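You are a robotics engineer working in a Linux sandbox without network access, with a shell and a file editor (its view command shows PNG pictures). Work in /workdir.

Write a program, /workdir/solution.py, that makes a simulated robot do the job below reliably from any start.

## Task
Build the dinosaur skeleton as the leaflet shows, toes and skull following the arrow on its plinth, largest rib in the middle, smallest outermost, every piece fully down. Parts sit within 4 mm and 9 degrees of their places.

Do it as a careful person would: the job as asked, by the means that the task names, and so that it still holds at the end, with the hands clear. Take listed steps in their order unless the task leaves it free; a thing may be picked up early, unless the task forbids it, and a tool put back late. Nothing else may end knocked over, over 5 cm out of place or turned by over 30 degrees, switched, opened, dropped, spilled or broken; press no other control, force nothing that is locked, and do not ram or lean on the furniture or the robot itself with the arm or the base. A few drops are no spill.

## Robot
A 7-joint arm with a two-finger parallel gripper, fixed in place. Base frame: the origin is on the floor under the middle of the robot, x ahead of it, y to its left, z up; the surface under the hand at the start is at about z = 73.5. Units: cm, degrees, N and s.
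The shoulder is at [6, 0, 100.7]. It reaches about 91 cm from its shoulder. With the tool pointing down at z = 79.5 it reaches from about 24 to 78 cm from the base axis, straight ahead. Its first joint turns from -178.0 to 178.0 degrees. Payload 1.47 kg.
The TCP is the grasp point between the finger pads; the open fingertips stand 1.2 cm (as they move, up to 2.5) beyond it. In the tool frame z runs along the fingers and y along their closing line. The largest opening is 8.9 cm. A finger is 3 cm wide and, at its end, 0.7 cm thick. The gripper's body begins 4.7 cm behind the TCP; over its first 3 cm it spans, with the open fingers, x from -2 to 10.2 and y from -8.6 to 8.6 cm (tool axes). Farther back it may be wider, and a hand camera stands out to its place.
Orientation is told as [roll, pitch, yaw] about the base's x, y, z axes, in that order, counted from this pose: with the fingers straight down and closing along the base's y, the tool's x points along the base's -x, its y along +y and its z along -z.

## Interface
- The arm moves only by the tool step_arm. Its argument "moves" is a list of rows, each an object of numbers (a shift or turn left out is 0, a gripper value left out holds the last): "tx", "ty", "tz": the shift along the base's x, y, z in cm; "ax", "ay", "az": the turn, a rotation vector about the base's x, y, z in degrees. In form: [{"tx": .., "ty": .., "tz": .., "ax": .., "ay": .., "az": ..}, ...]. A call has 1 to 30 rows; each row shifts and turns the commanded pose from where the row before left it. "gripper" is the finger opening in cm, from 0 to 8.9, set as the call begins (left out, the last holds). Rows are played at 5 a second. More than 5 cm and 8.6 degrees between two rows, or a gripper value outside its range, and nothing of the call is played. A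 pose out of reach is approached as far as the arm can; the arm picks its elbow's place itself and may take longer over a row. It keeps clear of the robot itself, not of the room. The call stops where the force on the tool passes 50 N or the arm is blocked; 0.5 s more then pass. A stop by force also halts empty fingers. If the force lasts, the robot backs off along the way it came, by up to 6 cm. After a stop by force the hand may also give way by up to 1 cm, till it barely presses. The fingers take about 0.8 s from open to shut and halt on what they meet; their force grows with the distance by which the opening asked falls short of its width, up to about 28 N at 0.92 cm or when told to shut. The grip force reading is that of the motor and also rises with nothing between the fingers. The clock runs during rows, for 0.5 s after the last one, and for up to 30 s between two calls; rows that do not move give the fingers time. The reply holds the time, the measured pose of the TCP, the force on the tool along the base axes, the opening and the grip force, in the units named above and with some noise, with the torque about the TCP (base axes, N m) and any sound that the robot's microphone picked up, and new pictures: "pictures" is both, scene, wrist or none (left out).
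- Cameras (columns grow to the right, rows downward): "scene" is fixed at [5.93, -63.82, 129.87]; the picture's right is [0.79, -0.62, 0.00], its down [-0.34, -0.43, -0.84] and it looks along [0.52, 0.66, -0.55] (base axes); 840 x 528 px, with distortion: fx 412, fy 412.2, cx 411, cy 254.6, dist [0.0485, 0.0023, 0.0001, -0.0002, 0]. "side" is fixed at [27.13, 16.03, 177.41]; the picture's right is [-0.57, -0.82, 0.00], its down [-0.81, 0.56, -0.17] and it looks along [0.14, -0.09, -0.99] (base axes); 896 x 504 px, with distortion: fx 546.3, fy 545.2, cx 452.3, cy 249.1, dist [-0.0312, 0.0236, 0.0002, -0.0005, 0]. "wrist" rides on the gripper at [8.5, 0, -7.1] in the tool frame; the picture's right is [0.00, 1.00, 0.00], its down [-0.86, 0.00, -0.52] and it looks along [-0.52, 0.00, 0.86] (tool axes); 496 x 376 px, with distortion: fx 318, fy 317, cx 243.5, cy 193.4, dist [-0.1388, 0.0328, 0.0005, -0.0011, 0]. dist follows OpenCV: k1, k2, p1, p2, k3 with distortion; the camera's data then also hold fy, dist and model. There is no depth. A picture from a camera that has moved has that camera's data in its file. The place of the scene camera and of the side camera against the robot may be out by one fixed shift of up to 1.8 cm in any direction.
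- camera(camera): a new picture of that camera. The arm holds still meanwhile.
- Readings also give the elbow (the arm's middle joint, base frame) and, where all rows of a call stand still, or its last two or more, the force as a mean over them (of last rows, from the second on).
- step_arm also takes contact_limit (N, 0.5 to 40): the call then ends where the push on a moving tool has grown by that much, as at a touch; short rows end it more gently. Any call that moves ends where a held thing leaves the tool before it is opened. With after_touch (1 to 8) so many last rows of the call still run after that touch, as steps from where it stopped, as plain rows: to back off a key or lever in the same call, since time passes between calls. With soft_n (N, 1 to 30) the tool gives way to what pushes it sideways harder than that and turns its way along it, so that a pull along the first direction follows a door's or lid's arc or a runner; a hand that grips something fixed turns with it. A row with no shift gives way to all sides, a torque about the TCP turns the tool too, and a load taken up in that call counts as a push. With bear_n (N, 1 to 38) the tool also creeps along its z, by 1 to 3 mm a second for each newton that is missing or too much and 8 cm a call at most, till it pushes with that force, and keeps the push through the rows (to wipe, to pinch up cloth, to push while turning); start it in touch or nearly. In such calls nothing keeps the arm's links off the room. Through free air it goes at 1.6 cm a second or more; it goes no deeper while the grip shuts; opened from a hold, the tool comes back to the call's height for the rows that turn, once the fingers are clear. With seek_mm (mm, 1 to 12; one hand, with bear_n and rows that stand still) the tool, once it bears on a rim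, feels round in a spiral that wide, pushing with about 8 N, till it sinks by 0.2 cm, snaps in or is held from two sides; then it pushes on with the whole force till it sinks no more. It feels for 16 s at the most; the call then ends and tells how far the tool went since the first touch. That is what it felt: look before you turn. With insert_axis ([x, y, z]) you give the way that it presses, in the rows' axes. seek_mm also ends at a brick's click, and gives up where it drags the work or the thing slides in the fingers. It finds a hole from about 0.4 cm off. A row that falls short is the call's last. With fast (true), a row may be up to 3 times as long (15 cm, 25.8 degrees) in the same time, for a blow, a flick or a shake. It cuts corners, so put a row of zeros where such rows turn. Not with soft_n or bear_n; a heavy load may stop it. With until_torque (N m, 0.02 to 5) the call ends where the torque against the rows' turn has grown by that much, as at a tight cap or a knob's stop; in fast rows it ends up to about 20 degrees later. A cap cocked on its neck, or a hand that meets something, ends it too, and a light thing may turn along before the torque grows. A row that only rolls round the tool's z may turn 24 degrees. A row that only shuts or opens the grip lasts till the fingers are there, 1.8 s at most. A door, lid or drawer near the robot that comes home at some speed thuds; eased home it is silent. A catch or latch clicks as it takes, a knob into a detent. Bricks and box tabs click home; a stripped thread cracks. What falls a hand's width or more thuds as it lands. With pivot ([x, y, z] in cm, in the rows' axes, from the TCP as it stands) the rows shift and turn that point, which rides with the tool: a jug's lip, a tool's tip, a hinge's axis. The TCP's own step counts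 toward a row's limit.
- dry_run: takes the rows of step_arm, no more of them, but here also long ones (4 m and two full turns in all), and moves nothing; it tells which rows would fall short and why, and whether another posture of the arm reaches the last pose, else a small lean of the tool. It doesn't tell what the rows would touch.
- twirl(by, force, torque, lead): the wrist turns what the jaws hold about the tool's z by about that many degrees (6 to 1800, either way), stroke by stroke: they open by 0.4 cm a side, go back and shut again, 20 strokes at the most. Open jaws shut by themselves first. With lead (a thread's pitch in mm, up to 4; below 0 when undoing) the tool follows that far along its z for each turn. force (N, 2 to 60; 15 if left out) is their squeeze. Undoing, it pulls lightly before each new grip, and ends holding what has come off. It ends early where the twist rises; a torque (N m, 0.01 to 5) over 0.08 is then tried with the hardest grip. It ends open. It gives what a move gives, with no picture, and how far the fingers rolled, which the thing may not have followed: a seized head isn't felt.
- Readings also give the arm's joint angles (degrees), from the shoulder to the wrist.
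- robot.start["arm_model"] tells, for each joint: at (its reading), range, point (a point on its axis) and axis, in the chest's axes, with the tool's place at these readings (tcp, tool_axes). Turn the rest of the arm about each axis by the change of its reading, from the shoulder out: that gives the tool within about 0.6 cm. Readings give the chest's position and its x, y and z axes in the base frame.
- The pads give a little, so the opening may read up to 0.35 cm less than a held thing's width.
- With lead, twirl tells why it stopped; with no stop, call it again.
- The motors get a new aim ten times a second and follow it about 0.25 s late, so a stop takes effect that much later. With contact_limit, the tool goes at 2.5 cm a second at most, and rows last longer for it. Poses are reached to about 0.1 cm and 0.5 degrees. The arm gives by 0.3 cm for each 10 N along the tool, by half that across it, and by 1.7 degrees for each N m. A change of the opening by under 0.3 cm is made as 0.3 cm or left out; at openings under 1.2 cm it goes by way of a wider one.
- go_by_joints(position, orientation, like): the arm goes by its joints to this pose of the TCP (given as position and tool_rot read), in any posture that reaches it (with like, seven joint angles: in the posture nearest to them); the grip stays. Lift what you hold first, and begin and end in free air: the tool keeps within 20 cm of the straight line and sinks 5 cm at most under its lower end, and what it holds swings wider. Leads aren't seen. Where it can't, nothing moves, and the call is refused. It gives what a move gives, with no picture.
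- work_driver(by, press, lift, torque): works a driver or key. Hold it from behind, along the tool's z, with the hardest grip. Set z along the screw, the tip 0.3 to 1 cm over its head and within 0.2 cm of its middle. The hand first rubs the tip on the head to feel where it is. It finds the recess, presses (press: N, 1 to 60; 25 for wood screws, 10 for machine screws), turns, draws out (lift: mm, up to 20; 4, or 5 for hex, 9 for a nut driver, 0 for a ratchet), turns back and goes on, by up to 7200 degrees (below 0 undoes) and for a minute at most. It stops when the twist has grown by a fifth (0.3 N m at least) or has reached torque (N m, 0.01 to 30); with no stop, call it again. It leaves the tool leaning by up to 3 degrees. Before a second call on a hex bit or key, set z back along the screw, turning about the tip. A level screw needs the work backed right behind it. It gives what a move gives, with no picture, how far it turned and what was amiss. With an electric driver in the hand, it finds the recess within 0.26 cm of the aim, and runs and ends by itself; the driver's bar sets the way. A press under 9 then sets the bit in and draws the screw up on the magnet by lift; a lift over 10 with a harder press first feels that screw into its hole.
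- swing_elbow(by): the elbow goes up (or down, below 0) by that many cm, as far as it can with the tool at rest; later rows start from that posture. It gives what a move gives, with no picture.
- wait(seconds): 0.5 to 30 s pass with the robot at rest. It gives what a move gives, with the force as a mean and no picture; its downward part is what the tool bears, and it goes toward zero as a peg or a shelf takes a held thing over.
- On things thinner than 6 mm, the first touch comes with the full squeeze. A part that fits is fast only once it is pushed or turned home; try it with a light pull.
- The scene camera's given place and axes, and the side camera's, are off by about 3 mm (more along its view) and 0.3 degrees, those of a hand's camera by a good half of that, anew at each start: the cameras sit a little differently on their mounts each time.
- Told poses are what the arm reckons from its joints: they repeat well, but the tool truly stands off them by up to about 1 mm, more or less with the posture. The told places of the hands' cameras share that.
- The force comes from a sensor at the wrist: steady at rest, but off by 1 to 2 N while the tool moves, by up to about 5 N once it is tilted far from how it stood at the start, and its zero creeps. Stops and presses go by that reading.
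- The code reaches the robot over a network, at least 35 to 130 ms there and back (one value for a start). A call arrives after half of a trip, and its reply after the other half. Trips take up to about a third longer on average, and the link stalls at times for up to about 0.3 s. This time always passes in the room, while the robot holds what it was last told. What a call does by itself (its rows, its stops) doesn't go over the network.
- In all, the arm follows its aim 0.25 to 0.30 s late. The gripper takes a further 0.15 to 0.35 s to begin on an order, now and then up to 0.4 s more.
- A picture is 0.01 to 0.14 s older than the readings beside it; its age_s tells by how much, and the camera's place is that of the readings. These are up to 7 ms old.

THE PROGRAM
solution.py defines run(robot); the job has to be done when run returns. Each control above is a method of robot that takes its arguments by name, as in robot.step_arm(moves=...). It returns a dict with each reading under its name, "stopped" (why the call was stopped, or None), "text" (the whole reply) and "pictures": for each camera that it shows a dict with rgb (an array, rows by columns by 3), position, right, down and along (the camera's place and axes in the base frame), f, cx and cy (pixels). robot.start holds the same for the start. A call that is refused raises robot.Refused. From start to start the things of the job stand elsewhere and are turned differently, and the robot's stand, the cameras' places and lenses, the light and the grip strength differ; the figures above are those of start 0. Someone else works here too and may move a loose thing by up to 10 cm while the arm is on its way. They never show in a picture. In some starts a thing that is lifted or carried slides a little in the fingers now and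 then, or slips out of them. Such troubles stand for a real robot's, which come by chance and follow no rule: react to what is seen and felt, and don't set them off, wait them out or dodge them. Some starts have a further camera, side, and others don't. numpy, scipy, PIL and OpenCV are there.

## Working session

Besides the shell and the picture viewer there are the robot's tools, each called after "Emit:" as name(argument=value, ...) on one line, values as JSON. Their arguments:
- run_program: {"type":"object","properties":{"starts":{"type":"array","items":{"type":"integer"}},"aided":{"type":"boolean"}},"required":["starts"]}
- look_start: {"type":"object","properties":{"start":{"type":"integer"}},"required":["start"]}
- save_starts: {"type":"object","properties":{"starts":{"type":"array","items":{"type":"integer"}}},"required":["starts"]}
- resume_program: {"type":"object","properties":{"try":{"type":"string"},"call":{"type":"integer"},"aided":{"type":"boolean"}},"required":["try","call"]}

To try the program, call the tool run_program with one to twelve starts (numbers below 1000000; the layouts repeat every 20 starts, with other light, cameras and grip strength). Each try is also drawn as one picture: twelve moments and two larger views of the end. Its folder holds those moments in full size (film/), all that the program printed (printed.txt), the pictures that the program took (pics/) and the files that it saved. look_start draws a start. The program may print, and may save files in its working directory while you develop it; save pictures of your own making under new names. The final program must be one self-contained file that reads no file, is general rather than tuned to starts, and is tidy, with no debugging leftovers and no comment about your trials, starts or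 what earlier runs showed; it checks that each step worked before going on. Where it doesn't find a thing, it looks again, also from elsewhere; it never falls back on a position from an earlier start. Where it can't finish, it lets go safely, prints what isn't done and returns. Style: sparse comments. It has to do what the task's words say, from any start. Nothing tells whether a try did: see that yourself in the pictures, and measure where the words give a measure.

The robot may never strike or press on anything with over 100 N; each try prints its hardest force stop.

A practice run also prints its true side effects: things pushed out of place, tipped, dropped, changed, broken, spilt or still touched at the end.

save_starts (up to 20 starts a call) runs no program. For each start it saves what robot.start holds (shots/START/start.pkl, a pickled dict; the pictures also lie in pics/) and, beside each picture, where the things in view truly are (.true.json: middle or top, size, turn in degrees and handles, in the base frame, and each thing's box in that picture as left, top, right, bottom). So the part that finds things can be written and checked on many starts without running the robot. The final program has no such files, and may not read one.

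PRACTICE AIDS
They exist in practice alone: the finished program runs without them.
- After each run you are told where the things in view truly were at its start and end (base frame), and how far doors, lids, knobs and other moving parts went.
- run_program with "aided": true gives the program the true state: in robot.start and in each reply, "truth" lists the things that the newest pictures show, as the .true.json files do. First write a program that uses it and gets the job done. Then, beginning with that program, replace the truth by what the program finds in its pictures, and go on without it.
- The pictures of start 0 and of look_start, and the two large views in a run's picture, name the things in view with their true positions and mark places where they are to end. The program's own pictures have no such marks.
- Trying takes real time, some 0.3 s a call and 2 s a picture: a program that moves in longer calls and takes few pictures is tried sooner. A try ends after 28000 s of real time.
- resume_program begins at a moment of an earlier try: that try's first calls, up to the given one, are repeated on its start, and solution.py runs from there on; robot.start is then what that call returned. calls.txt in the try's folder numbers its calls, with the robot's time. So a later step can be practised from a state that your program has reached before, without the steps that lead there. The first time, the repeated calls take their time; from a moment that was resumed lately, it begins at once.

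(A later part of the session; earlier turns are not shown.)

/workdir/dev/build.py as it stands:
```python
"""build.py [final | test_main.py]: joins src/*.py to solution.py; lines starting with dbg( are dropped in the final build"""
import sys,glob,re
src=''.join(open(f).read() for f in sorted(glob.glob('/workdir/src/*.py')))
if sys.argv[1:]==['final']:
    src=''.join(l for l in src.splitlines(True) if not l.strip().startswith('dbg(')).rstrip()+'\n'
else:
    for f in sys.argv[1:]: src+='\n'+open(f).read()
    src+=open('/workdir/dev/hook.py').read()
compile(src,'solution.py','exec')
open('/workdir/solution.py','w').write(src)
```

View /tmp/p.png

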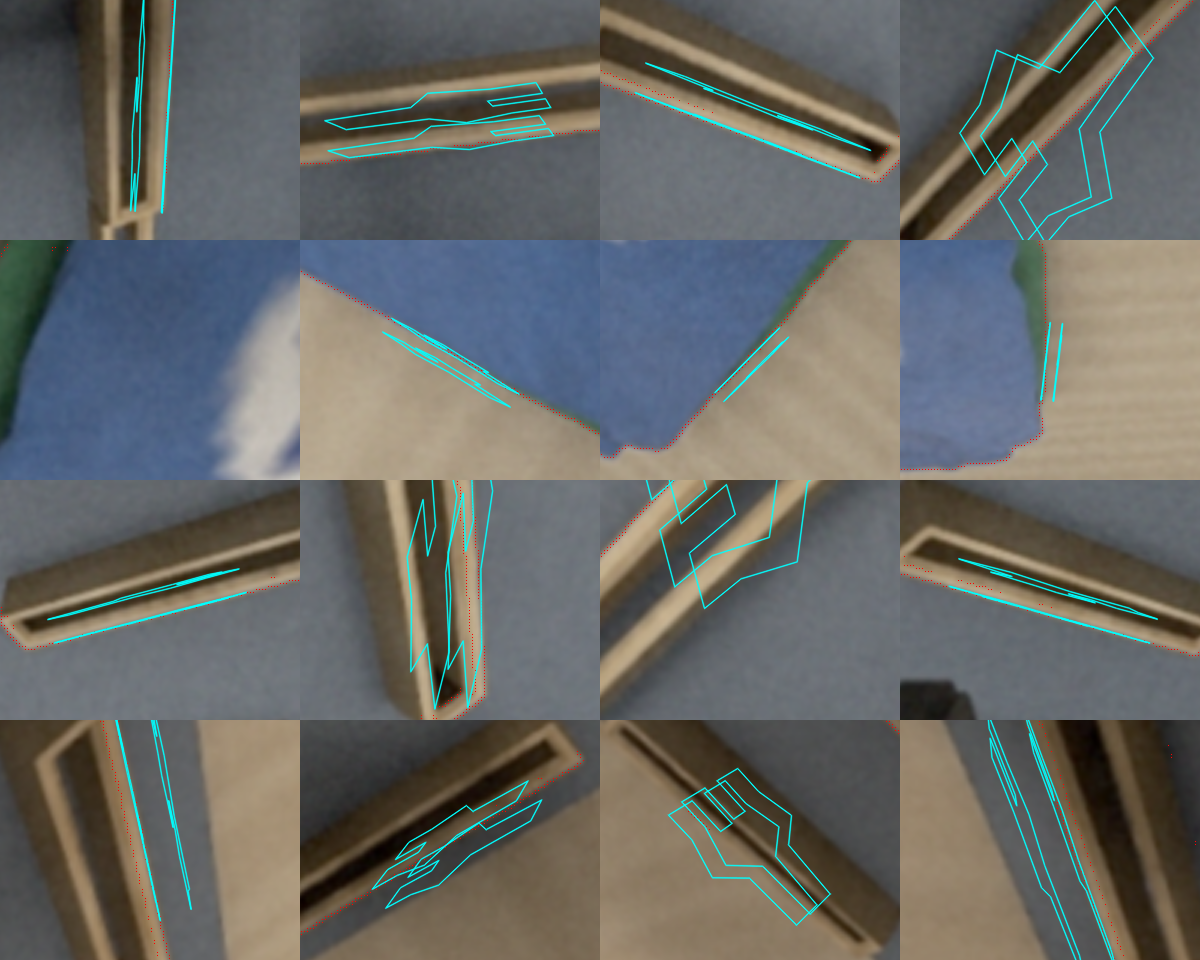

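```bash
cd /workdir && python3 dev/build.py && wc -l src/*.py && cat src/a_geom.py src/b_kit.py src/c_vision.py
```

```text
   79 src/a_geom.py
  239 src/b_kit.py
  225 src/c_vision.py
   85 src/c_wsearch.py
  157 src/d_arm.py
   96 src/d_grips.py
  250 src/e_cell.py
  108 src/f_plan.py
  307 src/g_job.py
 1546 total
"""Builds the slot-together dinosaur skeleton on its plinth.

Lengths are in cm, angles in degrees, poses are 4 x 4 matrices. Every thing is modelled as
flat prisms, which are fitted to the wrist camera's pictures and used to plan clear paths.
"""
from collections import namedtuple
from functools import cache

import cv2
import numpy as np
from numpy.linalg import inv, norm
from scipy.spatial.transform import Rotation


class Trouble(Exception):
    """A step could not be done."""


# ---------------------------------------------------------------- geometry

def pose(x=0.0, y=0.0, z=0.0, yaw=0.0, pitch=0.0, roll=0.0):
    T = np.eye(4)
    T[:3, 3] = x, y, z
    if yaw or pitch or roll:
        T[:3, :3] = Rotation.from_euler('xyz', [roll, pitch, yaw], degrees=True).as_matrix()
    return T


def raised(T, height):
    return pose(z=height) @ T


def apply(T, points):
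    return np.atleast_2d(points) @ np.swapaxes(T[..., :3, :3], -1, -2) + T[..., None, :3, 3]


def yaw_of(T):
    """The turn about the vertical that is left when the lean is taken out."""
    return np.degrees(np.arctan2(T[..., 1, 0] - T[..., 0, 1], T[..., 0, 0] + T[..., 1, 1]))


def lean_of(T):
    return np.degrees(np.arccos(np.clip(T[..., 2, 2], -1, 1)))


def wrap(angle):
    return (angle + 180) % 360 - 180


def nudged(T, step):
    """T shifted by step[:3] and turned about its own origin by step[3:], in the base's axes."""
    step = np.asarray(step, float)
    out = np.broadcast_to(T, step.shape[:-1] + (4, 4)).copy()
    out[..., :3, :3] = Rotation.from_rotvec(step[..., 3:], degrees=True).as_matrix() @ T[..., :3, :3]
    out[..., :3, 3] += step[..., :3]
    return out


def step_between(A, B):
    turn = Rotation.from_matrix(B[:3, :3] @ A[:3, :3].T).as_rotvec(degrees=True)
    return np.r_[B[:3, 3] - A[:3, 3], turn]


def apart(A, B):
    step = step_between(A, B)
    return norm(step[:3]), norm(step[3:])


def line(A, B, stride, turn):
    """Poses from just after A up to B, at most stride and turn apart."""
    step = step_between(A, B)
    n = max(1, int(np.ceil(max(norm(step[:3]) / stride, norm(step[3:]) / turn))))
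    return list(nudged(A, np.outer(np.arange(1, n + 1) / n, step)))


def unit(v):
    return v / np.maximum(norm(v, axis=-1, keepdims=True), 1e-9)


# ---------------------------------------------------------------- the kit

TABLE, MAT, GREEN, PAPER, WOOD, OTHER, HIDDEN = range(7)


def spread(length):
    count = round(length / 0.35)
    return (np.arange(count) + 0.5) / max(count, 1)


class Prism:
    """An outline in the x-z plane, with a thickness along y."""
    CELL, RIM = 0.05, 2.0

    def __init__(self, outline, thickness=0.5, colour=WOOD, plain=True):
        outline = np.array(outline, float)
        if cv2.contourArea(outline.astype(np.float32), True) < 0:
            outline = outline[::-1]
        self.outline, self.half, self.colour, self.plain = outline, thickness / 2, colour, plain
        self.low, self.high = outline.min(0) - self.RIM, outline.max(0) + self.RIM
        inside = np.zeros(np.ceil((self.high - self.low) / self.CELL).astype(int)[::-1] + 1, np.uint8)
        cv2.fillPoly(inside, [np.round((outline - self.low) / self.CELL).astype(np.int32)], 1)
        self.field = self.CELL * (cv2.distanceTransform(1 - inside, cv2.DIST_L2, 5) + inside
                                  - cv2.distanceTransform(inside, cv2.DIST_L2, 5))
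        self.middle = np.insert(np.argwhere(inside).mean(0)[::-1] * self.CELL + self.low, 1, 0)

        across = np.array([0.0, 1, 0])
        corners = np.insert(outline, 1, 0, axis=1)
        sides = np.roll(corners, -1, 0) - corners
        outward = unit(np.cross(across, sides))
        rim, edges = [], []
        for corner, side, out, before in zip(corners, sides, outward, np.roll(outward, 1, 0)):
            for t in spread(norm(side)):
                rim.append((corner + t * side, out))
                edges += [(rim[-1][0] + s * self.half * across, unit(side), out, s * across) for s in (-1, 1)]
            if before @ side < 0:
                edges += [(corner + (t - 0.5) * thickness * across, across, out, before)
                          for t in spread(thickness + 0.4)]
        self.rings = np.array([corners + s * self.half * across for s in (-1, 1)])
        self.rim, self.rim_normals = np.swapaxes(rim, 0, 1)
        self.edges = np.swapaxes(edges, 0, 1)

    def distance(self, points):
        flat = points[..., ::2]
        near = np.clip(flat, self.low, self.high)
        cell = ((near - self.low) / self.CELL + 0.5).astype(int)
        a = self.field[cell[..., 1], cell[..., 0]] + norm(flat - near, axis=-1)
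        b = abs(points[..., 1]) - self.half
        return np.hypot(np.maximum(a, 0), np.maximum(b, 0)) + np.minimum(np.maximum(a, b), 0)


def mirrored(half):
    return half + [(-x, z) for x, z in half[::-1]]


def notch(x, mouth, floor):
    """A slot, as met when going anticlockwise round an outline."""
    w = 0.28 if mouth > floor else -0.28
    return [(x + w, mouth), (x + w, floor), (x - w, floor), (x - w, mouth)]


def block(length, width, bottom, top, colour=WOOD):
    return Prism(mirrored([(length / 2, bottom), (length / 2, top)]), width, colour, plain=colour in (GREEN, MAT))


def leg(front, back):
    return Prism(front + notch(0, 9, 8) + back + mirrored([(-0.79, 1.2), (-0.79, 0.15), (-0.64, 0)]))


def rib(w, length):
    half = [(0.28, 0), (0.28, -1), (0.72, -1), (w / 2, -0.4), (w - 1, -1), (w - 0.7, -2.15), (w - 0.7, -length),
            (w - 0.2, -length), (w, -2.15), (w - 0.3, -0.6), (0.62 * w, 0.8), (0.7, 1.4), (0.7, 3.2)]
    return Prism(np.add(mirrored(half), (0, length)))


SHAPES = {
    'thin leg': leg([(1.7, 1.2), (1.4, 1.8), (0.6, 2.2), (0.4, 4.4), (0.2, 5.4), (1.2, 7.2), (1.1, 9)],
                    [(-1.1, 9), (-1.3, 7.4), (-1.0, 5.6), (-1.2, 5.0), (-0.7, 4.2), (-1.1, 1.2)]),
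    'thick leg': leg([(2.1, 1.2), (1.7, 1.9), (0.4, 2.4), (0.2, 4.0), (1.5, 5.8), (1.9, 7.6), (1.3, 9)],
                     [(-1.3, 9), (-2.0, 7.8), (-1.2, 6.2), (-0.4, 5.4), (-1.2, 4.0), (-1.2, 1.2)]),
    'cross bar': Prism(mirrored([(1.4, 0.5), (2.2, 0)] + notch(3.4, 0, 1)
                                + [(4.6, 0), (4.7, 1.4), (4.2, 2.2), (1.6, 2.6), (0.28, 2.6), (0.28, 1.6)])),
    'backbone': Prism([(-5.2, -2.2), (5.2, -2.2), (6, -3.4)] + notch(7, -3.4, -2.4)
                      + [(8, -3.4), (10.8, -1.4), (13, 1.8), (14.5, 6), (14.1, 6), (14.1, 7.4), (12.9, 7.4),
                         (12.9, 6), (12.5, 6), (11.8, 3.4), (10.4, 1.2), (8.2, 0)]
                      + [point for x in (4.6, 2.3, 0, -2.3, -4.6) for point in notch(x, 0, -1)]
                      + [(-6, 0), (-9.2, -1.1)] + notch(-10, -1.1, -2) + [(-10.8, -1.1), (-12, -2.3)]
                      + notch(-12.8, -2.3, -3.2) + [(-13.6, -2.3), (-17.5, -4.8), (-17.2, -5.2), (-13.6, -4.3),
                                                    (-11.8, -4.2), (-9.2, -3.2), (-8, -3.4)]
                      + notch(-7, -3.4, -2.4) + [(-6, -3.4)]),
    'large rib': rib(4.1, 5.6),
    'medium rib': rib(3.4, 4.5),
    'small rib': rib(2.7, 3.4),
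    'tail bone': Prism(mirrored([(0.28, 0.9), (0.28, 0), (1.3, 0), (1.3, 0.7), (1.7, 1.6), (0.7, 2.1), (0.6, 3.6)])),
    'skull': Prism([(-1.3, 0), (3.25, 0), (3.7, 0.4), (3.5, 1.2), (1.9, 1.55), (0.7, 2.6), (-0.7, 2.5), (-1.5, 1.2)], 1.5),
}


class Thing:
    """A rigid thing made of prisms; it goes along with whatever it rests on."""

    def __init__(self, name, solids):
        self.name, self.solids = name, solids
        self.base, self.local = None, None

    @property
    def pose(self):
        return self.local if self.base is None else self.base.pose @ self.local

    @property
    def known(self):
        return self.local is not None and (self.base is None or self.base.known)

    def put(self, T, base=None):
        self.base, self.local = base, T if base is None else inv(base.pose) @ T

    def placed_solids(self):
        T = self.pose
        return [(prism, T @ local) for prism, local in self.solids]


class Seat:
    """Where a piece sits when fully down, and how deep the joint is."""

    def __init__(self, base, local, depth):
        self.base, self.local, self.depth = base, local, depth

    @property
    def pose(self):
        return self.base.pose @ self.local


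class Piece(Thing):
    def __init__(self, name, socket, seat, hold):
        super().__init__(name, [(SHAPES[name], pose())])
        self.shape, self.socket, self.seat = SHAPES[name], socket, seat
        self.base, self.local = socket.base, socket.local
        self.hold, self.supports = pose(hold[0], 0, hold[1]), []
        self.overhangs = name in ('tail bone', 'skull')
        self.push = 3 if self.overhangs else 10 if name.endswith('leg') else 5
        self.done, self.last_seen = False, None
        self.turns = [pose(), pose(yaw=180)] if name.split()[-1] in ('bar', 'rib', 'bone') else [pose()]

    @property
    def middle(self):
        return apply(self.pose, self.shape.middle)[0]

    @property
    def aim(self):
        return min((self.seat.pose @ turn for turn in self.turns), key=lambda T: apart(T, self.pose)[1])

    def within(self, distance, turn):
        """Whether it is that near its place on the model."""
        shift = self.middle - apply(self.aim, self.shape.middle)[0]
        return norm(shift) < distance and apart(self.aim, self.pose)[1] < turn

    @property
    def overlap(self):
        """How far it can slide down in the fingers that hold it."""
        return min(apply(self.local, self.shape.rim)[:, 2].max(), 4.5)

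    def lose(self):
        self.last_seen = self.pose if self.known else self.last_seen
        self.put(None)

    def balls(self, T):
        return np.c_[apply(T, self.shape.rim - 0.25 * self.shape.rim_normals), np.full(len(self.shape.rim), 0.25)]


def make_kit():
    """The plinth, the two racks, the leaflet, and the pieces in the leaflet's order."""
    plinth = Thing('plinth', [(block(21, 13, 0.22, 2, GREEN), pose()), (block(10, 1.8, 1.98, 2, PAPER), pose(y=5.3))])
    legs = Thing('leg rack', [(block(30, 16, 0.3, 0.7, MAT), pose())])
    ribs = Thing('rib rack', [(block(30, 19, 0.3, 0.7, MAT), pose())])
    leaflet = Thing('leaflet', [(Prism([(-0.7, 0), (15, 0), (14.4, 27)], 44, OTHER, plain=False), pose())])
    post = Prism(mirrored([(1.5, -5.8), (1.5, -1.4), (0.28, -1.4), (0.28, -2.4)]))
    pieces = []
    # name, rack, place there, socket length and depth, place on the plinth, joint depth, fingertips on the piece
    for name, rack, start, (length, depth), end, joint, hold in [
        ('thin leg', legs, (-10.5, -4.05, 0.8, 90), (2.25, 1.2), (7, 3.4, 0.8), 1.2, (0, 4.6)),
        ('thin leg', legs, (-3.5, -4.05, 0.8, 90), (2.25, 1.2), (7, -3.4, 0.8), 1.2, (0, 4.6)),
        ('thick leg', legs, (3.5, -4.05, 0.8, 90), (2.25, 1.2), (-7, 3.4, 0.8), 1.2, (0, 4.6)),
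        ('thick leg', legs, (10.5, -4.05, 0.8, 90), (2.25, 1.2), (-7, -3.4, 0.8), 1.2, (0, 4.6)),
        ('cross bar', ribs, (9.8, 7, 0.8), (9.85, 0.8), (7, 0, 7.8, 90), 2, (0, 1.05)),
        ('cross bar', ribs, (9.8, 0, 0.8), (9.85, 0.8), (-7, 0, 7.8, 90), 2, (0, 1.05)),
        ('backbone', legs, (1.3, 4.5, 6.6), (0, 2), (0, 0, 11.8), 2, (0.8, -3.6)),
        ('large rib', ribs, (0, 0, 0.8), (8.7, 0.6), (0, 0, 5.2, 90), 2, (0, 6.2)),
        ('medium rib', ribs, (0, 7, 0.8), (7.3, 0.6), (2.3, 0, 6.3, 90), 2, (0, 5.1)),
        ('medium rib', ribs, (-10, -7, 0.8), (7.3, 0.6), (-2.3, 0, 6.3, 90), 2, (0, 5.1)),
        ('small rib', ribs, (-10, 7, 0.8), (5.8, 1.2), (4.6, 0, 7.4, 90), 2, (0, 4.0)),
        ('small rib', ribs, (-10, 0, 0.8), (5.8, 1.2), (-4.6, 0, 7.4, 90), 2, (0, 4.0)),
        ('tail bone', ribs, (-2.5, -7, 0.8), (3.3, 0.8), (-12.8, 0, 7.7, 90), 1.8, (0, 1.4)),
        ('tail bone', ribs, (4, -7, 0.8), (3.3, 0.8), (-10, 0, 8.9, 90), 1.8, (0, 1.4)),
        ('skull', ribs, (11, -7.5, 2.23, 90, 4), (0, 1.4), (13.5, 0, 17.8), 1.4, (0.6, -0.5)),
    ]:
        if name == 'backbone':
            rack.solids += [(post, pose(*start) @ pose(x, yaw=90)) for x in (-7, 7)]
        elif name == 'skull':
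            rack.solids.append((block(1.2, 0.5, -1.43, depth), pose(*start[:4])))
        else:
            rack.solids.append((block(length, 1.16, 0, depth), pose(*start)))
        pieces.append(Piece(name, Seat(rack, pose(*start), depth), Seat(plinth, pose(*end), joint), hold))
    for piece, supports in zip(pieces[4:], [pieces[0:2], pieces[2:4], pieces[4:6]] + 8 * [pieces[6:7]]):
        piece.supports = supports
    return plinth, [legs, ribs], leaflet, pieces


def finger_rise(opening):
    return np.interp(opening, [2, 4, 6, 7.5, 8.9], [0, 0.1, 0.4, 0.75, 1.25])


def finger_boxes(opening):
    """Lowest and highest corners, in the hand frame, of boxes round the fingers and their links."""
    y, z = opening / 2, finger_rise(opening)
    outer = min(y + 5, 8.6)
    one = np.array([[(-1.6, y, z), (1.6, y + 0.7, z + 1.5)],
                    [(-1.6, y, z + 1.0), (1.6, y + 1.3, z + 4.2)],
                    [(-1.6, y, z + 3.6), (1.6, y + 1.9, z + 5.6)],
                    [(-1.5, y + 0.8, z + 4.7), (1.5, y + 3.2, z + 7.2)],
                    [(-1.5, outer - 3, z + 6), (1.5, outer, z + 9.5)]])
    return np.concatenate([one, np.sort(one * [1, -1, 1], axis=1)])


PALM_BOXES = np.array([[(-2.9, -5.3, 7), (2.9, 5.3, 13)], [(-4, -5.3, 9), (4, 5.3, 26)],
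                       [(2.4, -1.8, 10.2), (6, 1.8, 14.8)], [(-10.8, -2.3, 8.6), (-6.6, 2.3, 13)],
                       [(-9, -2, 11.5), (-3, 2, 17)], [(-11, -11, 19), (11, 11, 41)]])


@cache
def hand_balls(opening):
    """Centres and radii of balls that fill the fingers, the palm, the camera and the wrist."""
    balls = []
    for low, high in np.concatenate([finger_boxes(opening), PALM_BOXES]):
        r = (high - low).min() / 2
        axes = [np.linspace(a + r, b - r, 1 + int(np.ceil((b - a - 2.01 * r) / (1.2 * r)))) for a, b in zip(low, high)]
        balls.append(np.stack(np.meshgrid(*axes, [r]), -1).reshape(-1, 4))
    return np.concatenate(balls)


# ---------------------------------------------------------------- pictures

def sample(image, pixels, outside=0, blend=cv2.INTER_LINEAR):
    grid = np.float32(pixels).reshape(len(pixels), -1, 2)
    return cv2.remap(image, grid, None, blend, borderValue=outside).reshape(pixels.shape[:-1])


def fixed_point(polygon):
    return np.round(np.clip(polygon, -2e4, 2e4) * 8).astype(np.int32)


def fill(image, polygon, value):
    cv2.fillPoly(image, [fixed_point(polygon)], value, shift=3)


def clipped(polygon, depth):
    """The part of a polygon where depth is positive."""
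    kept = []
    for p, q, a, b in zip(np.roll(polygon, 1, 0), polygon, np.roll(depth, 1), depth):
        if (a > 0) != (b > 0):
            kept.append(p + (q - p) * a / (a - b))
        if b > 0:
            kept.append(q)
    return np.array(kept)


class View:
    """An undistorted wrist picture; mount is the shared correction of the camera's place."""
    PAD = 20

    def __init__(self, picture, hand, opening, mount):
        axes = Rotation.from_matrix(np.transpose([picture[k] for k in ('right', 'down', 'along')]))
        self.told = pose(*picture['position'])
        self.told[:3, :3] = axes.as_matrix()
        self.hand, self.opening, self.mount = hand, opening, mount
        self.focal = np.array([picture['f'], picture.get('fy', picture['f'])])
        self.centre = np.array([picture['cx'], picture['cy']]) + self.PAD
        lens, ideal = (np.array([[self.focal[0], 0, c[0]], [0, self.focal[1], c[1]], [0, 0, 1]])
                       for c in (self.centre - self.PAD, self.centre))
        raw = np.float32(picture['rgb'])
        height, width = raw.shape[:2]
        u, v = cv2.initUndistortRectifyMap(lens, np.array(picture.get('dist', [0] * 5), float), None, ideal,
                                           (width + 2 * self.PAD, height + 2 * self.PAD), cv2.CV_32FC1)
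        self.rgb = cv2.remap(cv2.GaussianBlur(raw, (0, 0), 0.6), u, v, cv2.INTER_LINEAR, borderMode=cv2.BORDER_REPLICATE)
        red, green, blue = cv2.split(np.log(self.rgb + 4))
        self.warmth, self.greenness, self.light = red - blue, green - red, (red + green + blue) / 3
        self.blocked = np.uint8((u < 1) | (v < 1) | (u > width - 2) | (v > height - 2))
        for box in finger_boxes(opening) + [[-0.2], [0.2]]:
            corners = self.project(apply(hand, np.stack(np.meshgrid(*box.T), -1).reshape(-1, 3)))
            fill(self.blocked, cv2.convexHull(np.float32(corners)), 1)

    @property
    def camera(self):
        return self.told @ self.mount

    def project(self, points, camera=None):
        camera = self.camera if camera is None else camera
        local = (points - camera[:3, 3]) @ camera[:3, :3]
        return local[..., :2] / np.maximum(local[..., 2:], 0.3) * self.focal + self.centre

    def rays(self, pixels):
        return unit(np.c_[(pixels - self.centre) / self.focal, np.ones(len(pixels))] @ self.camera[:3, :3].T)

    def colours(self, table):
        """The colour that each pixel has, judged against the table's."""
        w, g, light = (cv2.GaussianBlur(channel, (0, 0), 0.8) - level
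                       for channel, level in zip((self.warmth, self.greenness, self.light), table))
        return np.uint8(np.select(
            [self.blocked > 0, (light < -2) | (abs(w) > 0.8), (g > 0.17) & (w > -0.27), (w > 0.13) & (g < 0.05),
             (abs(w + 0.47) < 0.15) & (g > 0.1), (w > -0.085) & (g < 0.05), (w > -0.32) & (light > -0.2)],
            [HIDDEN, OTHER, GREEN, WOOD, MAT, TABLE, PAPER], OTHER))

    def faces(self, prism, T):
        camera, rings = self.camera, apply(T, prism.rings)
        walls = np.concatenate([rings, np.roll(rings, 1, 1)[::-1]]).swapaxes(0, 1)
        for polygon in [*rings, *walls]:
            depth = (polygon - camera[:3, 3]) @ camera[:3, 2] - 1
            if depth.max() > 0:
                yield self.project(polygon if depth.min() > 0 else clipped(polygon, depth), camera)

    def draw(self, solids):
        """The colour that each pixel should have."""
        image = np.zeros(self.blocked.shape, np.uint8)
        for prism, T in sorted((s for s in solids if s[0].colour != OTHER), key=lambda s: s[0].colour):
            for polygon in self.faces(prism, T):
                fill(image, polygon, prism.colour)
        image[self.blocked > 0] = HIDDEN
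        return image

    def match(self, prism, T, drawing, reach):
        """Points of the prism's visible outline, their normals in the picture, and the edges found there."""
        points, along, first, second = prism.edges
        sight = apply(inv(T), self.camera[:3, 3]) - points
        keep = ((sight * first).sum(1) > 0) != ((sight * second).sum(1) > 0)
        points, along, outward = points[keep], along[keep], (first + second)[keep]
        pixels = self.project(apply(T, points))
        normals = unit(self.project(apply(T, points + 0.01 * along)) - pixels)[:, ::-1] * [1, -1]
        normals *= np.sign(((self.project(apply(T, points + 0.01 * outward)) - pixels) * normals).sum(1))[:, None]
        around = sample(drawing, pixels[:, None] + normals[:, None] * [[-2], [2], [4]], HIDDEN, cv2.INTER_NEAREST)
        keep = (around[:, 0] == prism.colour) & (around[:, 1:].max(1) < prism.colour)
        if not keep.any():
            return np.zeros((0, 8))
        points, pixels, normals = points[keep], pixels[keep], normals[keep]
        shift, weight = self.edges(pixels, normals, prism.colour, reach)
        return np.c_[apply(T, points), normals, pixels + normals * shift[:, None], weight]

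    def edges(self, pixels, normals, colour, reach):
        """How far along each normal that colour ends, and how plainly."""
        steps = np.arange(-reach - 3.5, reach + 3.6, 0.5)
        track = pixels[:, None] + normals[:, None] * steps[:, None]
        hue = sample({GREEN: self.greenness, PAPER: self.light}.get(colour, self.warmth), track)
        hue *= -1 if colour == MAT else 1
        fall = (hue[:, :-6] + hue[:, 1:-5] - hue[:, 5:-1] - hue[:, 6:]) / 2
        covered = sample(self.blocked, track, 1, cv2.INTER_NEAREST)
        fall[(fall < 0) | (covered[:, :-6] + covered[:, 6:] > 0)] = 0
        steps = steps[3:-3]
        peaks = (fall >= np.maximum(np.roll(fall, 1, 1), np.roll(fall, -1, 1))) & (abs(steps) <= reach)
        merit = np.minimum(fall, 0.3 + 0.2 * fall) * peaks / (1 + (steps / reach) ** 2)
        # Blur carries a bright side's hue into a dark one; weighting by brightness undoes that.
        light = sample(self.light, track)
        mass = (fall * np.exp(light[:, 1:-5] + light[:, 5:-1] - 8)) ** 3 + 1e-12
        mass *= np.clip(3 - abs(steps - steps[merit.argmax(1), None]), 0, 1)
        return mass @ steps / mass.sum(1), np.clip((merit.max(1) - 0.06) / 0.12, 0, 1)


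def table_colour(views):
    """Warmth, greenness and light of the table: the hue that has the mats' and the plinth's hues beside it."""
    pixels = np.concatenate([np.dstack([v.warmth, v.greenness, v.light])[v.blocked == 0][::5] for v in views])
    bins = np.arange(-1.2, 1.2, 0.02)
    counts = np.histogram2d(pixels[:, 0], pixels[:, 1], (bins, bins))[0]
    wide = cv2.GaussianBlur(counts, (0, 0), 2)
    support = counts * (np.roll(wide, (22, -9), (0, 1)) + 1) * (np.roll(wide, (4, -16), (0, 1)) + 1)
    hue = bins[list(np.unravel_index(support.argmax(), support.shape))] + 0.01
    return np.median(pixels[(abs(pixels[:, :2] - hue) < (0.08, 0.04)).all(1)], axis=0)


class Plan:
    """The table as seen from straight above, in 1 cm cells round the robot."""
    HALF = 110

    def __init__(self, views, table, height):
        span = np.arange(-self.HALF, self.HALF + 1.0)
        self.points = np.stack(np.meshgrid(span, span, [height]), -1)[:, :, 0]
        self.colours = np.full(self.points.shape[:2], HIDDEN, np.uint8)
        nearest = np.full(self.colours.shape, np.inf)
        for view in views:
            seen = sample(view.colours(table), view.project(self.points), HIDDEN, cv2.INTER_NEAREST)
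            away = norm(self.points - view.camera[:3, 3], axis=2)
            better = (seen != HIDDEN) & (away < nearest)
            self.colours[better], nearest[better] = seen[better], away[better]

    def places(self, colour, length, width, count=3):
        """Likely poses of a rectangle of that colour on the table, each both ways round."""
        own = np.float32(self.colours == colour) + np.float32(0.6) * (self.colours == WOOD) - (self.colours == TABLE)
        x, y = np.meshgrid(*[np.arange(-30, 31)] * 2)
        yaws, scores = np.arange(0, 180, 3), []
        for yaw in np.radians(yaws):
            out = np.maximum(abs(x * np.cos(yaw) + y * np.sin(yaw)) - length / 2,
                             abs(y * np.cos(yaw) - x * np.sin(yaw)) - width / 2)
            scores.append(cv2.filter2D(own, -1, np.clip(-2 * out, -1, 1) * (out < 2) / (length * width)))
        scores, found = np.array(scores), []
        while len(found) < 2 * count and scores.max() > 0.45:
            k, row, column = np.unravel_index(scores.argmax(), scores.shape)
            found += [pose(*self.points[row, column], yaws[k] + flip) for flip in (0, 180)]
            scores[:, norm(self.points - self.points[row, column], axis=2) < 15] = 0
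        return found


def place_leaflet(views, table, frame, rng):
    """The pose of the leaflet's foot, somewhere ahead in this frame, at which its rim parts paper from the rest."""
    across, up = np.meshgrid(np.arange(-24.5, 25), np.arange(-3.5, 14))
    inside = np.minimum(21.2 - abs(across), up)
    points = np.stack([0.485 * up, across, 0.875 * up], -1)[inside < 4]
    papers = [np.float32(view.colours(table) == PAPER) for view in views]
    guesses = rng.uniform((8, -25, -35), (40, 25, 35), (1500, 3))
    for step in (3, 2, 1, 0.5, 0.3, 0):
        poses = frame @ nudged(np.eye(4), np.insert(guesses, [2, 2, 2], 0, axis=1))
        scores = sum(sample(paper, view.project(apply(poses, points))) @ np.sign(inside[inside < 4])
                     for view, paper in zip(views, papers))
        guesses = np.repeat(guesses[np.argsort(-scores)[:10]], 30, 0) + rng.normal(0, step, (300, 3))
    return poses[scores.argmax()] if scores.max() > len(points) / 8 else None


def fit(views, thing, things, slack, reaches=(12, 6, 3, 3), mount_slack=(0, 0), riders=()):
    """Moves thing, with its riders, onto the edges seen. slack is how far it may shift along and turn
    about its own axes. Returns the share of the outline that was found, for its worst colour."""
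    start, mount = thing.pose, views[0].mount.copy()
    scale = np.r_[slack, np.repeat(mount_slack, 3)]
    basis = np.diag(scale)[scale > 0]
    x = np.zeros(len(basis))

    def poses(x):
        return np.array([start, mount]) @ nudged(np.eye(4), (x @ basis).reshape(2, 6))

    def misses(x, matches):
        T, M = poses(x)
        return np.concatenate([((view.project(apply(T, m[:, :3]), view.told @ M) - m[:, 5:7]) * m[:, 3:5]).sum(1)
                               for view, m in zip(views, matches)])

    for reach in reaches:
        scene = [solid for other in things if other.known for solid in other.placed_solids()]
        moving = [solid for other in (thing, *riders) for solid in other.placed_solids()]
        matches, colours = [], []
        for view in views:
            drawing = view.draw(scene)
            found = [view.match(prism, T, drawing, reach) for prism, T in moving]
            colours += [prism.colour for (prism, _), m in zip(moving, found) for _ in m]
            matches.append(np.concatenate(found))
            matches[-1][:, :3] = apply(inv(thing.pose), matches[-1][:, :3])
        strength, colours = np.concatenate(matches)[:, 7], np.array(colours)
        if len(strength) < 6:
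            return 0.0
        # A mat's dark, rounded rim is good for finding it but not for placing it finely.
        trust = np.where((colours == MAT) & (reach < 10), 0.02, 1)
        for _ in range(5):
            miss = misses(x, matches)
            J = np.array([misses(x + 1e-3 * e, matches) - miss for e in np.eye(len(x))]) / 1e-3
            weight = trust * strength / (1 + (4 * miss / reach) ** 2) ** 2
            x -= np.linalg.solve(J * weight @ J.T + np.eye(len(x)), J * weight @ miss + x)
        T, views[0].mount[:] = poses(x)
        thing.put(T, thing.base)
    good = (strength > 0.2) & (abs(misses(x, matches)) < np.where(colours == MAT, 3, 1.5))
    return min([good.mean()] + [good[colours == c].mean() for c in set(colours) if (colours == c).sum() > 25])
```

```bash
cd /workdir && cat src/c_wsearch.py src/d_arm.py src/d_grips.py
```

```text
class Clues:
    """The edges in a view that none of the known solids accounts for."""
    BINS, UNSEEN = 12, 0.35

    def __init__(self, view, solids, table):
        self.view = view
        colours, drawing = view.colours(table), view.draw(solids)
        wooden = np.isin(colours, (TABLE, WOOD, HIDDEN))
        self.outside = cv2.distanceTransform(np.uint8(~wooden), cv2.DIST_L2, 3)
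        known = cv2.dilate(view.blocked, np.ones((3, 3)))
        for prism, T in solids:
            for polygon in view.faces(prism, T):
                cv2.polylines(known, [fixed_point(polygon)], True, 1, 3, shift=3)
                if not prism.plain:
                    fill(known, polygon, 1)
        self.floor = np.float32(self.UNSEEN) * ((known > 0) | (drawing >= WOOD))

        image = cv2.GaussianBlur(np.log(view.rgb + 30), (0, 0), 0.6)
        dx, dy = (np.int16(1000 * cv2.Sobel(image, -1, a, 1 - a)) for a in (1, 0))
        steep = np.hypot(dx, dy)
        noise = max(3.5 * float(np.median(steep.max(2))), 90)
        edge = (cv2.Canny(dx, dy, noise, 1.6 * noise, L2gradient=True) > 0) & (known == 0) & (self.outside < 3)
        turn = np.angle(((dy - 1j * dx) ** 2).sum(2))
        self.away = np.array([cv2.distanceTransform(np.uint8(~edge | (np.cos(turn - middle) < 0.75)), cv2.DIST_L2, 5)
                              for middle in np.arange(self.BINS) * 2 * np.pi / self.BINS])

    def cells(self, pixels):
        column, row = np.moveaxis(np.clip(pixels + 0.5, 0, np.array(self.floor.shape[::-1]) - 1).astype(int), -1, 0)
        return row, column

    def near(self, points):
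        """How well each point lies on such an edge."""
        cells = self.cells(self.view.project(points))
        return np.maximum(1 / (1 + (self.away.min(0)[cells] / 3) ** 2), self.floor[cells])

    def support(self, prism, poses, blur, count):
        """How well, at each pose, the outline of the face towards the camera lies on such edges."""
        pick = np.linspace(0, len(prism.rim) - 1, min(count, len(prism.rim))).astype(int)
        seen = np.float32(inv(self.view.camera) @ poses)
        facing = np.sign((seen[:, :3, 1] * seen[:, :3, 3]).sum(1, keepdims=True))
        seen[:, :3, 3] -= prism.half * facing * seen[:, :3, 1]
        points = apply(seen, prism.rim[pick])
        along = np.cross(prism.rim_normals[pick], [0, 1, 0]) @ np.swapaxes(seen[:, :3, :3], 1, 2)
        flat = points[..., :2] / np.maximum(points[..., 2:], 0.3)
        along = along[..., :2] - flat * along[..., 2:]
        bins = np.round(np.arctan2(along[..., 1], along[..., 0]) * self.BINS / np.pi).astype(int) % self.BINS
        cells = self.cells(flat * self.view.focal + self.view.centre)
        merit = np.maximum(1 / (1 + (self.away[(bins, *cells)] / blur) ** 2), self.floor[cells])
        return (merit - 0.3 * (self.outside[cells] > 2 + blur)).mean(1)


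def evolve(clues, prism, poses, steps, rng, freedom=1.0):
    """Lets each pose climb towards the clues in ever smaller random steps. Returns the best and its score."""
    size = np.sqrt(((prism.rim - prism.middle) ** 2).sum(1).mean())
    poses, back = np.reshape(poses, (-1, 4, 4)) @ pose(*prism.middle), pose(*-prism.middle)
    for step in steps:
        keep = int(np.clip(4000 * step ** 2, 8, 500))
        brood = np.clip(10 * keep // len(poses), 1, 200) + 30 * (step < 0.1)
        jumps = rng.normal(size=(brood, len(poses), 6)) * np.repeat([step, 57 * step / size], 3) * freedom
        jumps *= rng.random(jumps.shape) < 0.6
        jumps[0] = 0
        tried = (poses @ nudged(np.eye(4), jumps.reshape(-1, 6)).reshape(brood, -1, 4, 4)).reshape(-1, 4, 4)
        scores = np.mean([clue.support(prism, tried @ back, 1.2 + 10 * step, 40 if step > 0.1 else 250)
                          for clue in clues], 0).reshape(brood, -1)
        order = np.argsort(-scores.max(0))[:keep]
        poses = tried.reshape(brood, -1, 4, 4)[scores.argmax(0)[order], order]
    return poses[0] @ back, scores.max()


def search(clues, prism, centre, rng):
    """The likeliest pose, any way up, of a prism within a hand's length of centre, and its score."""
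    span = np.arange(-16, 16, 0.4)
    points = np.stack(np.meshgrid(span, span, np.arange(0.5, 16, 0.4)), -1).reshape(-1, 3) + centre
    near = np.mean([clue.near(points) for clue in clues], 0)
    seeds = points[np.argsort(-near)[:4 * len(prism.rim)]]
    count = 30000
    poses = np.tile(np.eye(4), (count, 1, 1))
    lean = np.degrees(np.arcsin(rng.uniform(-1, 1, count)))
    lean[::4] = 90 * np.sign(lean[::4])
    angles = np.c_[rng.uniform(0, 360, count), lean, rng.uniform(0, 360, count)]
    poses[:, :3, :3] = Rotation.from_euler('yxz', angles, degrees=True).as_matrix()
    poses[:, :3, 3] = rng.choice(seeds, count) - apply(poses, rng.choice(prism.rim, count)[:, None])[:, 0]
    return evolve(clues, prism, poses, np.geomspace(0.45, 0.02, 45), rng)


# ---------------------------------------------------------------- the arm

TIP = 2.5


class Arm:
    """Moves the hand frame: origin between the shut fingertips, z up the fingers, y across them."""

    def __init__(self, robot):
        self.robot, self.state = robot, robot.start
        model = robot.start['arm_model']
        chest = np.eye(4)
        chest[:3, :3] = np.transpose(robot.start['chest axes'])
        chest[:3, 3] = robot.start['chest position']
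        self.pivots = apply(chest, model['point'])
        self.axes = unit(np.array(model['axis']) @ chest[:3, :3].T)
        self.zero, self.limits = np.array(model['at']), np.array(model['range'], float)
        self.home = self.hand
        self.shoulder, self.holding = self.pivots[1], False
        # The elbow and the wrist are kept short of straight.
        bends = np.outer(np.arange(*self.limits[3]), np.eye(7)[3])
        self.limits[3, 0] = bends[norm(self.forward(bends)[1][:, 5] - self.shoulder, axis=1).argmax(), 3]
        self.limits[5, 0] = 12

    @property
    def hand(self):
        roll, pitch, yaw = self.state['tool_rot']
        return pose(*self.state['position'], yaw, pitch, roll) @ pose(z=-TIP)

    pose, known = hand, True

    @property
    def opening(self):
        return self.state['grip_width']

    @property
    def joints(self):
        return np.array(self.state['joint angles'])

    def bearing(self, point):
        return np.degrees(np.arctan2(point[..., 1] - self.shoulder[1], point[..., 0] - self.shoulder[0]))

    def forward(self, joints):
        T = np.tile(np.eye(4), (len(joints), 1, 1))
        pivots, axes = [], []
        for pivot, axis, angle in zip(self.pivots, self.axes, (joints - self.zero).T):
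            pivots.append(T[:, :3, :3] @ pivot + T[:, :3, 3])
            axes.append(T[:, :3, :3] @ axis)
            link = np.tile(np.eye(4), (len(joints), 1, 1))
            link[:, :3, :3] = Rotation.from_rotvec(np.outer(angle, axis), degrees=True).as_matrix()
            link[:, :3, 3] = pivot - link[:, :3, :3] @ pivot
            T = T @ link
        return T @ self.home, np.stack(pivots, 1), np.stack(axes, 1)

    def postures(self, hands):
        """Elbow-up joint angles for these hand poses, and how strained each is (inf: out of reach)."""
        hands = np.reshape(hands, (-1, 4, 4))
        q = np.tile([0.0, 10, 0, 100, 0, 70, 0], (len(hands), 1))
        q[:, 0] = self.bearing(hands[:, :3, 3] + 25 * hands[:, :3, 2])
        q[:, 6] = 180 + q[:, 0] - yaw_of(hands)
        for _ in range(14):
            T, pivots, axes = self.forward(q)
            turn = Rotation.from_matrix(hands[:, :3, :3] @ np.swapaxes(T[:, :3, :3], 1, 2)).as_rotvec()
            miss = np.c_[hands[:, :3, 3] - T[:, :3, 3], 30 * turn]
            J = np.concatenate([np.cross(axes, T[:, None, :3, 3] - pivots), 30 * axes], 2)
            J[:, 2] = 0
            step = np.degrees(np.linalg.solve(J @ np.swapaxes(J, 1, 2) + 3 * np.eye(7), J @ miss[..., None]))[..., 0]
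            q += step / np.maximum(1, abs(step).max(1, keepdims=True) / 25)
        q[:, 6] = wrap(q[:, 6])
        room = np.minimum(q - self.limits[:, 0], self.limits[:, 1] - q)
        strain = (np.maximum(0, 1 - room / [30, 30, 30, 25, 90, 35, 90]) ** 2).sum(1)
        return q, np.where((norm(miss, axis=1) < 0.5) & (room.min(1) > 4), strain, np.inf)

    def strain(self, hands):
        return self.postures(hands)[1]

    def eased(self, hands, most):
        """The poses, leaning towards the robot by up to that much where the arm would be stretched."""
        hands = np.array(hands).reshape(-1, 4, 4)
        for _ in range(int(most / 1.5)):
            far = self.postures(hands)[0][:, 3] < self.limits[3, 0] + 22
            if not far.any():
                break
            axis = unit(np.cross(hands[far, :3, 3] - self.shoulder, [0, 0, 1]))
            hands[far] = nudged(hands[far], np.c_[0 * axis, 1.5 * axis])
        return hands

    def between(self, start, goal):
        """Poses along a straight line, turning the way round that the last joint allows."""
        first, last = self.postures([start, goal])[0]
        rough = last[0] - first[0] - last[6] + first[6]
        yaws = yaw_of(start) + np.array([0, rough + wrap(yaw_of(goal) - yaw_of(start) - rough)])
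        ends = np.array([step_between(pose(yaw=yaw), T) for yaw, T in zip(yaws, (start, goal))])
        change = ends[1] - ends[0]
        count = 2 + int(max(norm(change[:3]) / 2.5, np.hypot(norm(change[3:]), yaws[1] - yaws[0]) / 7.5))
        return np.array([nudged(pose(yaw=yaw), step)
                         for yaw, step in zip(np.linspace(*yaws, count), np.linspace(*ends, count))])

    def note(self, reply):
        self.state = reply
        if self.holding and ('left the tool' in (reply['stopped'] or '') or self.opening < 0.15):
            self.holding = False
            raise Trouble('it slipped out of the fingers')
        return reply['stopped']

    def follow(self, hands, stride=4.5, turn=8.0, **options):
        """Goes straight from pose to pose; returns why it stopped early, if it did."""
        rows, at = [], self.hand
        for goal in hands:
            for T in line(at, goal, stride, turn):
                step = step_between(at @ pose(z=TIP), T @ pose(z=TIP))
                rows.append(dict(zip(('tx', 'ty', 'tz', 'ax', 'ay', 'az'), step.tolist())))
                at = T
        for first in range(0, len(rows), 30):
            if stopped := self.note(self.robot.step_arm(moves=rows[first:first + 30], **options)):
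                return stopped
        return None

    def feel(self, shift, force=3):
        """Moves slowly by shift, or till it keeps meeting something; returns how far it is short."""
        end, way, short = self.hand[:3, 3] + shift, unit(np.array(shift, float)), norm(shift)
        while short > 0.1:
            before = short
            if not self.follow([pose(*way * short) @ self.hand], stride=0.2, contact_limit=force):
                break
            short = (end - self.hand[:3, 3]) @ way
            if before - short < 0.15:
                return max(short, 0.01)
        return 0.0

    def rest(self, rows, **options):
        self.note(self.robot.step_arm(moves=[{'tx': 0.0}] * rows, **options))

    def force(self):
        self.rest(4)
        return np.array(self.state['mean force'])

    def grip(self, opening):
        if abs(opening - self.opening) > 0.25:
            self.rest(5, gripper=float(opening))

    def settle(self, goal, point, tolerance=0.06):
        """Brings a point that rides with the hand to where it is with the hand at goal."""
        for _ in range(4):
            miss = (apply(goal, point) - apply(self.hand, point))[0]
            askew = apart(self.hand, goal)[1] > 0.6
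            if norm(miss * [1, 1, 0.5]) < tolerance and not askew:
                return
            self.follow([goal if askew else pose(*miss) @ self.hand])

    def swing(self, hand):
        tcp = hand @ pose(z=TIP)
        self.note(self.robot.go_by_joints(
            position=tcp[:3, 3].tolist(), like=self.postures(hand)[0][0].tolist(),
            orientation=Rotation.from_matrix(tcp[:3, :3]).as_euler('xyz', degrees=True).tolist()))


# ---------------------------------------------------------------- ways of holding a piece

Grip = namedtuple('Grip', 'pose width fault by_faces')
PLAY = 0.7
PAD = np.stack(np.meshgrid(np.arange(-1.55, 1.6, 0.1), [0], np.arange(0.05, 4, 0.1)), -1).reshape(-1, 3)


def face_grips(piece):
    """Hand poses on the piece with a finger on each face, and what speaks against each."""
    shape = piece.shape
    found = [(piece.hold @ pose(z=abs(pitch) / 35, pitch=pitch), abs(pitch) / 30) for pitch in (0, -12, 12)]
    for pitch in range(0, 360, 15):
        frame = pose(*shape.middle, pitch=pitch)
        x, _, z = apply(inv(frame), shape.rim).T
        for side in np.arange(-12, 12.1, 1.5):
            under = z[abs(x - side) < 1.3]
            for depth in (1.0, 1.8, 3.0) if len(under) else ():
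                T = frame @ pose(side, 0, under.max() - depth)
                area = (shape.distance(apply(T, PAD)) < 0).sum() / 100
                if area > 0.8:
                    found.append((T, 0.8 + 1 / area + abs(side) / 10))
    return [Grip(T @ pose(yaw=flip), 2 * shape.half, fault, True) for T, fault in found for flip in (0, 180)]


def edge_grips(piece):
    """The same with the fingers on its rim, which is all that a piece lying flat offers."""
    shape, grips = piece.shape, []
    corners = shape.rings.mean(0)
    rim = np.concatenate([np.linspace(a, b, 2 + int(norm(b - a) / 0.05)) for a, b in zip(corners, np.roll(corners, 1, 0))])
    for tilt in (0, -22, 22, -45, 45, 58):
        tip = pose(z=0.38 - shape.half, pitch=tilt) @ pose(-1.42 * np.sign(tilt), 0, -0.3)
        pad = apply(tip, PAD)
        reach = pad[pad[:, 2] < 0.2, 0]
        for frame in (pose(*shape.middle, pitch=turn, roll=side) for turn in range(0, 360, 15) for side in (-90, 90)):
            x, y, _ = apply(inv(frame), rim).T
            for at in np.arange(x.min() - reach.max() + 0.8, x.max() - reach.min() - 0.7, 0.4):
                beyond = np.maximum(x - at - reach.max(), at + reach.min() - x)
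                pinched = beyond < 0
                sides, *shifted = (np.array([y[beyond < by].min(), y[beyond < by].max()]) for by in (0, -0.25, 0.25))
                slope = abs(shifted - sides).max() / 0.25
                first, second = (x[pinched & (abs(y - side) < 0.04)] for side in sides)
                width = round(sides[1] - sides[0], 1)
                skew = max(first.min() - second.max(), second.min() - first.max(), 0) / max(width, 0.1)
                if 0.5 < width < 7 and slope < 0.4 and skew < 0.2:
                    lever = np.hypot(first.mean(), sides.mean())
                    brink = max(0, x.min() - at - reach.min(), at + reach.max() - x.max()) / np.ptp(reach)
                    fault = 1 + 3 * slope + 5 * skew + lever / 12 + brink / 2 + (tilt / 90) ** 2 + 0.3 / width
                    T = frame @ pose(at, sides.mean()) @ tip @ pose(z=-finger_rise(width))
                    grips.append(Grip(T, width, fault, False))
    return grips


def rests(shape):
    """The poses in which the shape can lie or stand on a level surface at the origin."""
    turns, middle = [pose(roll=-90), pose(roll=90)], shape.middle[::2]
    hull = cv2.convexHull(np.float32(shape.outline))[:, 0]
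    for a, b in zip(hull, np.roll(hull, -1, 0)):
        along = unit(b - a)
        foot, height = (middle - a) @ along, (middle - a) @ [-along[1], along[0]]
        if min(foot, norm(b - a) - foot) > 0.08 * height:
            turns.append(pose(pitch=np.degrees(np.arctan2(along[1], along[0]))))
    poses = [turn @ pose(*-shape.middle) for turn in turns]
    return np.array([raised(T, -apply(T, shape.rings)[..., 2].min()) for T in poses])


class Handling:
    """A piece's grips and rests, and which grips can be used in which rest."""

    def __init__(self, piece):
        self.rests, self.grips, suits = rests(piece.shape), [], []
        for grip in face_grips(piece) + edge_grips(piece):
            balls = hand_balls(grip.width + PLAY)
            centres = apply(grip.pose, balls[:, :3])
            if (piece.shape.distance(centres) - balls[:, 3]).min() > 0.15:
                self.grips.append(grip)
                suits.append(((apply(self.rests, centres)[..., 2] - balls[:, 3]).min(1) > 0.05)
                             & (lean_of(self.rests @ grip.pose) < 53))
        self.suits = np.array(suits)
        self.poses, self.widths, self.faults, self.by_faces = map(np.array, zip(*self.grips))

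    def balls(self, chosen):
        return np.array([hand_balls(width + PLAY) for width in self.widths[chosen]])

    def costs(self, direct):
        """What is still to do after each grip and from each rest, given the cost of seating it straight away."""
        after = direct
        for _ in range(4):
            resting = 1.5 + np.where(self.suits, (self.faults + after)[:, None], np.inf).min(0)
            after = np.minimum(direct, np.where(self.suits, resting, np.inf).min(1))
        return after, resting

    def distrust(self, grip, by):
        near = norm(self.poses[:, :3, 3] - grip.pose[:3, 3], axis=1) < 1
        self.faults[near & (abs(self.poses[:, :3, 1] @ grip.pose[:3, 1]) > 0.98)] += by
```

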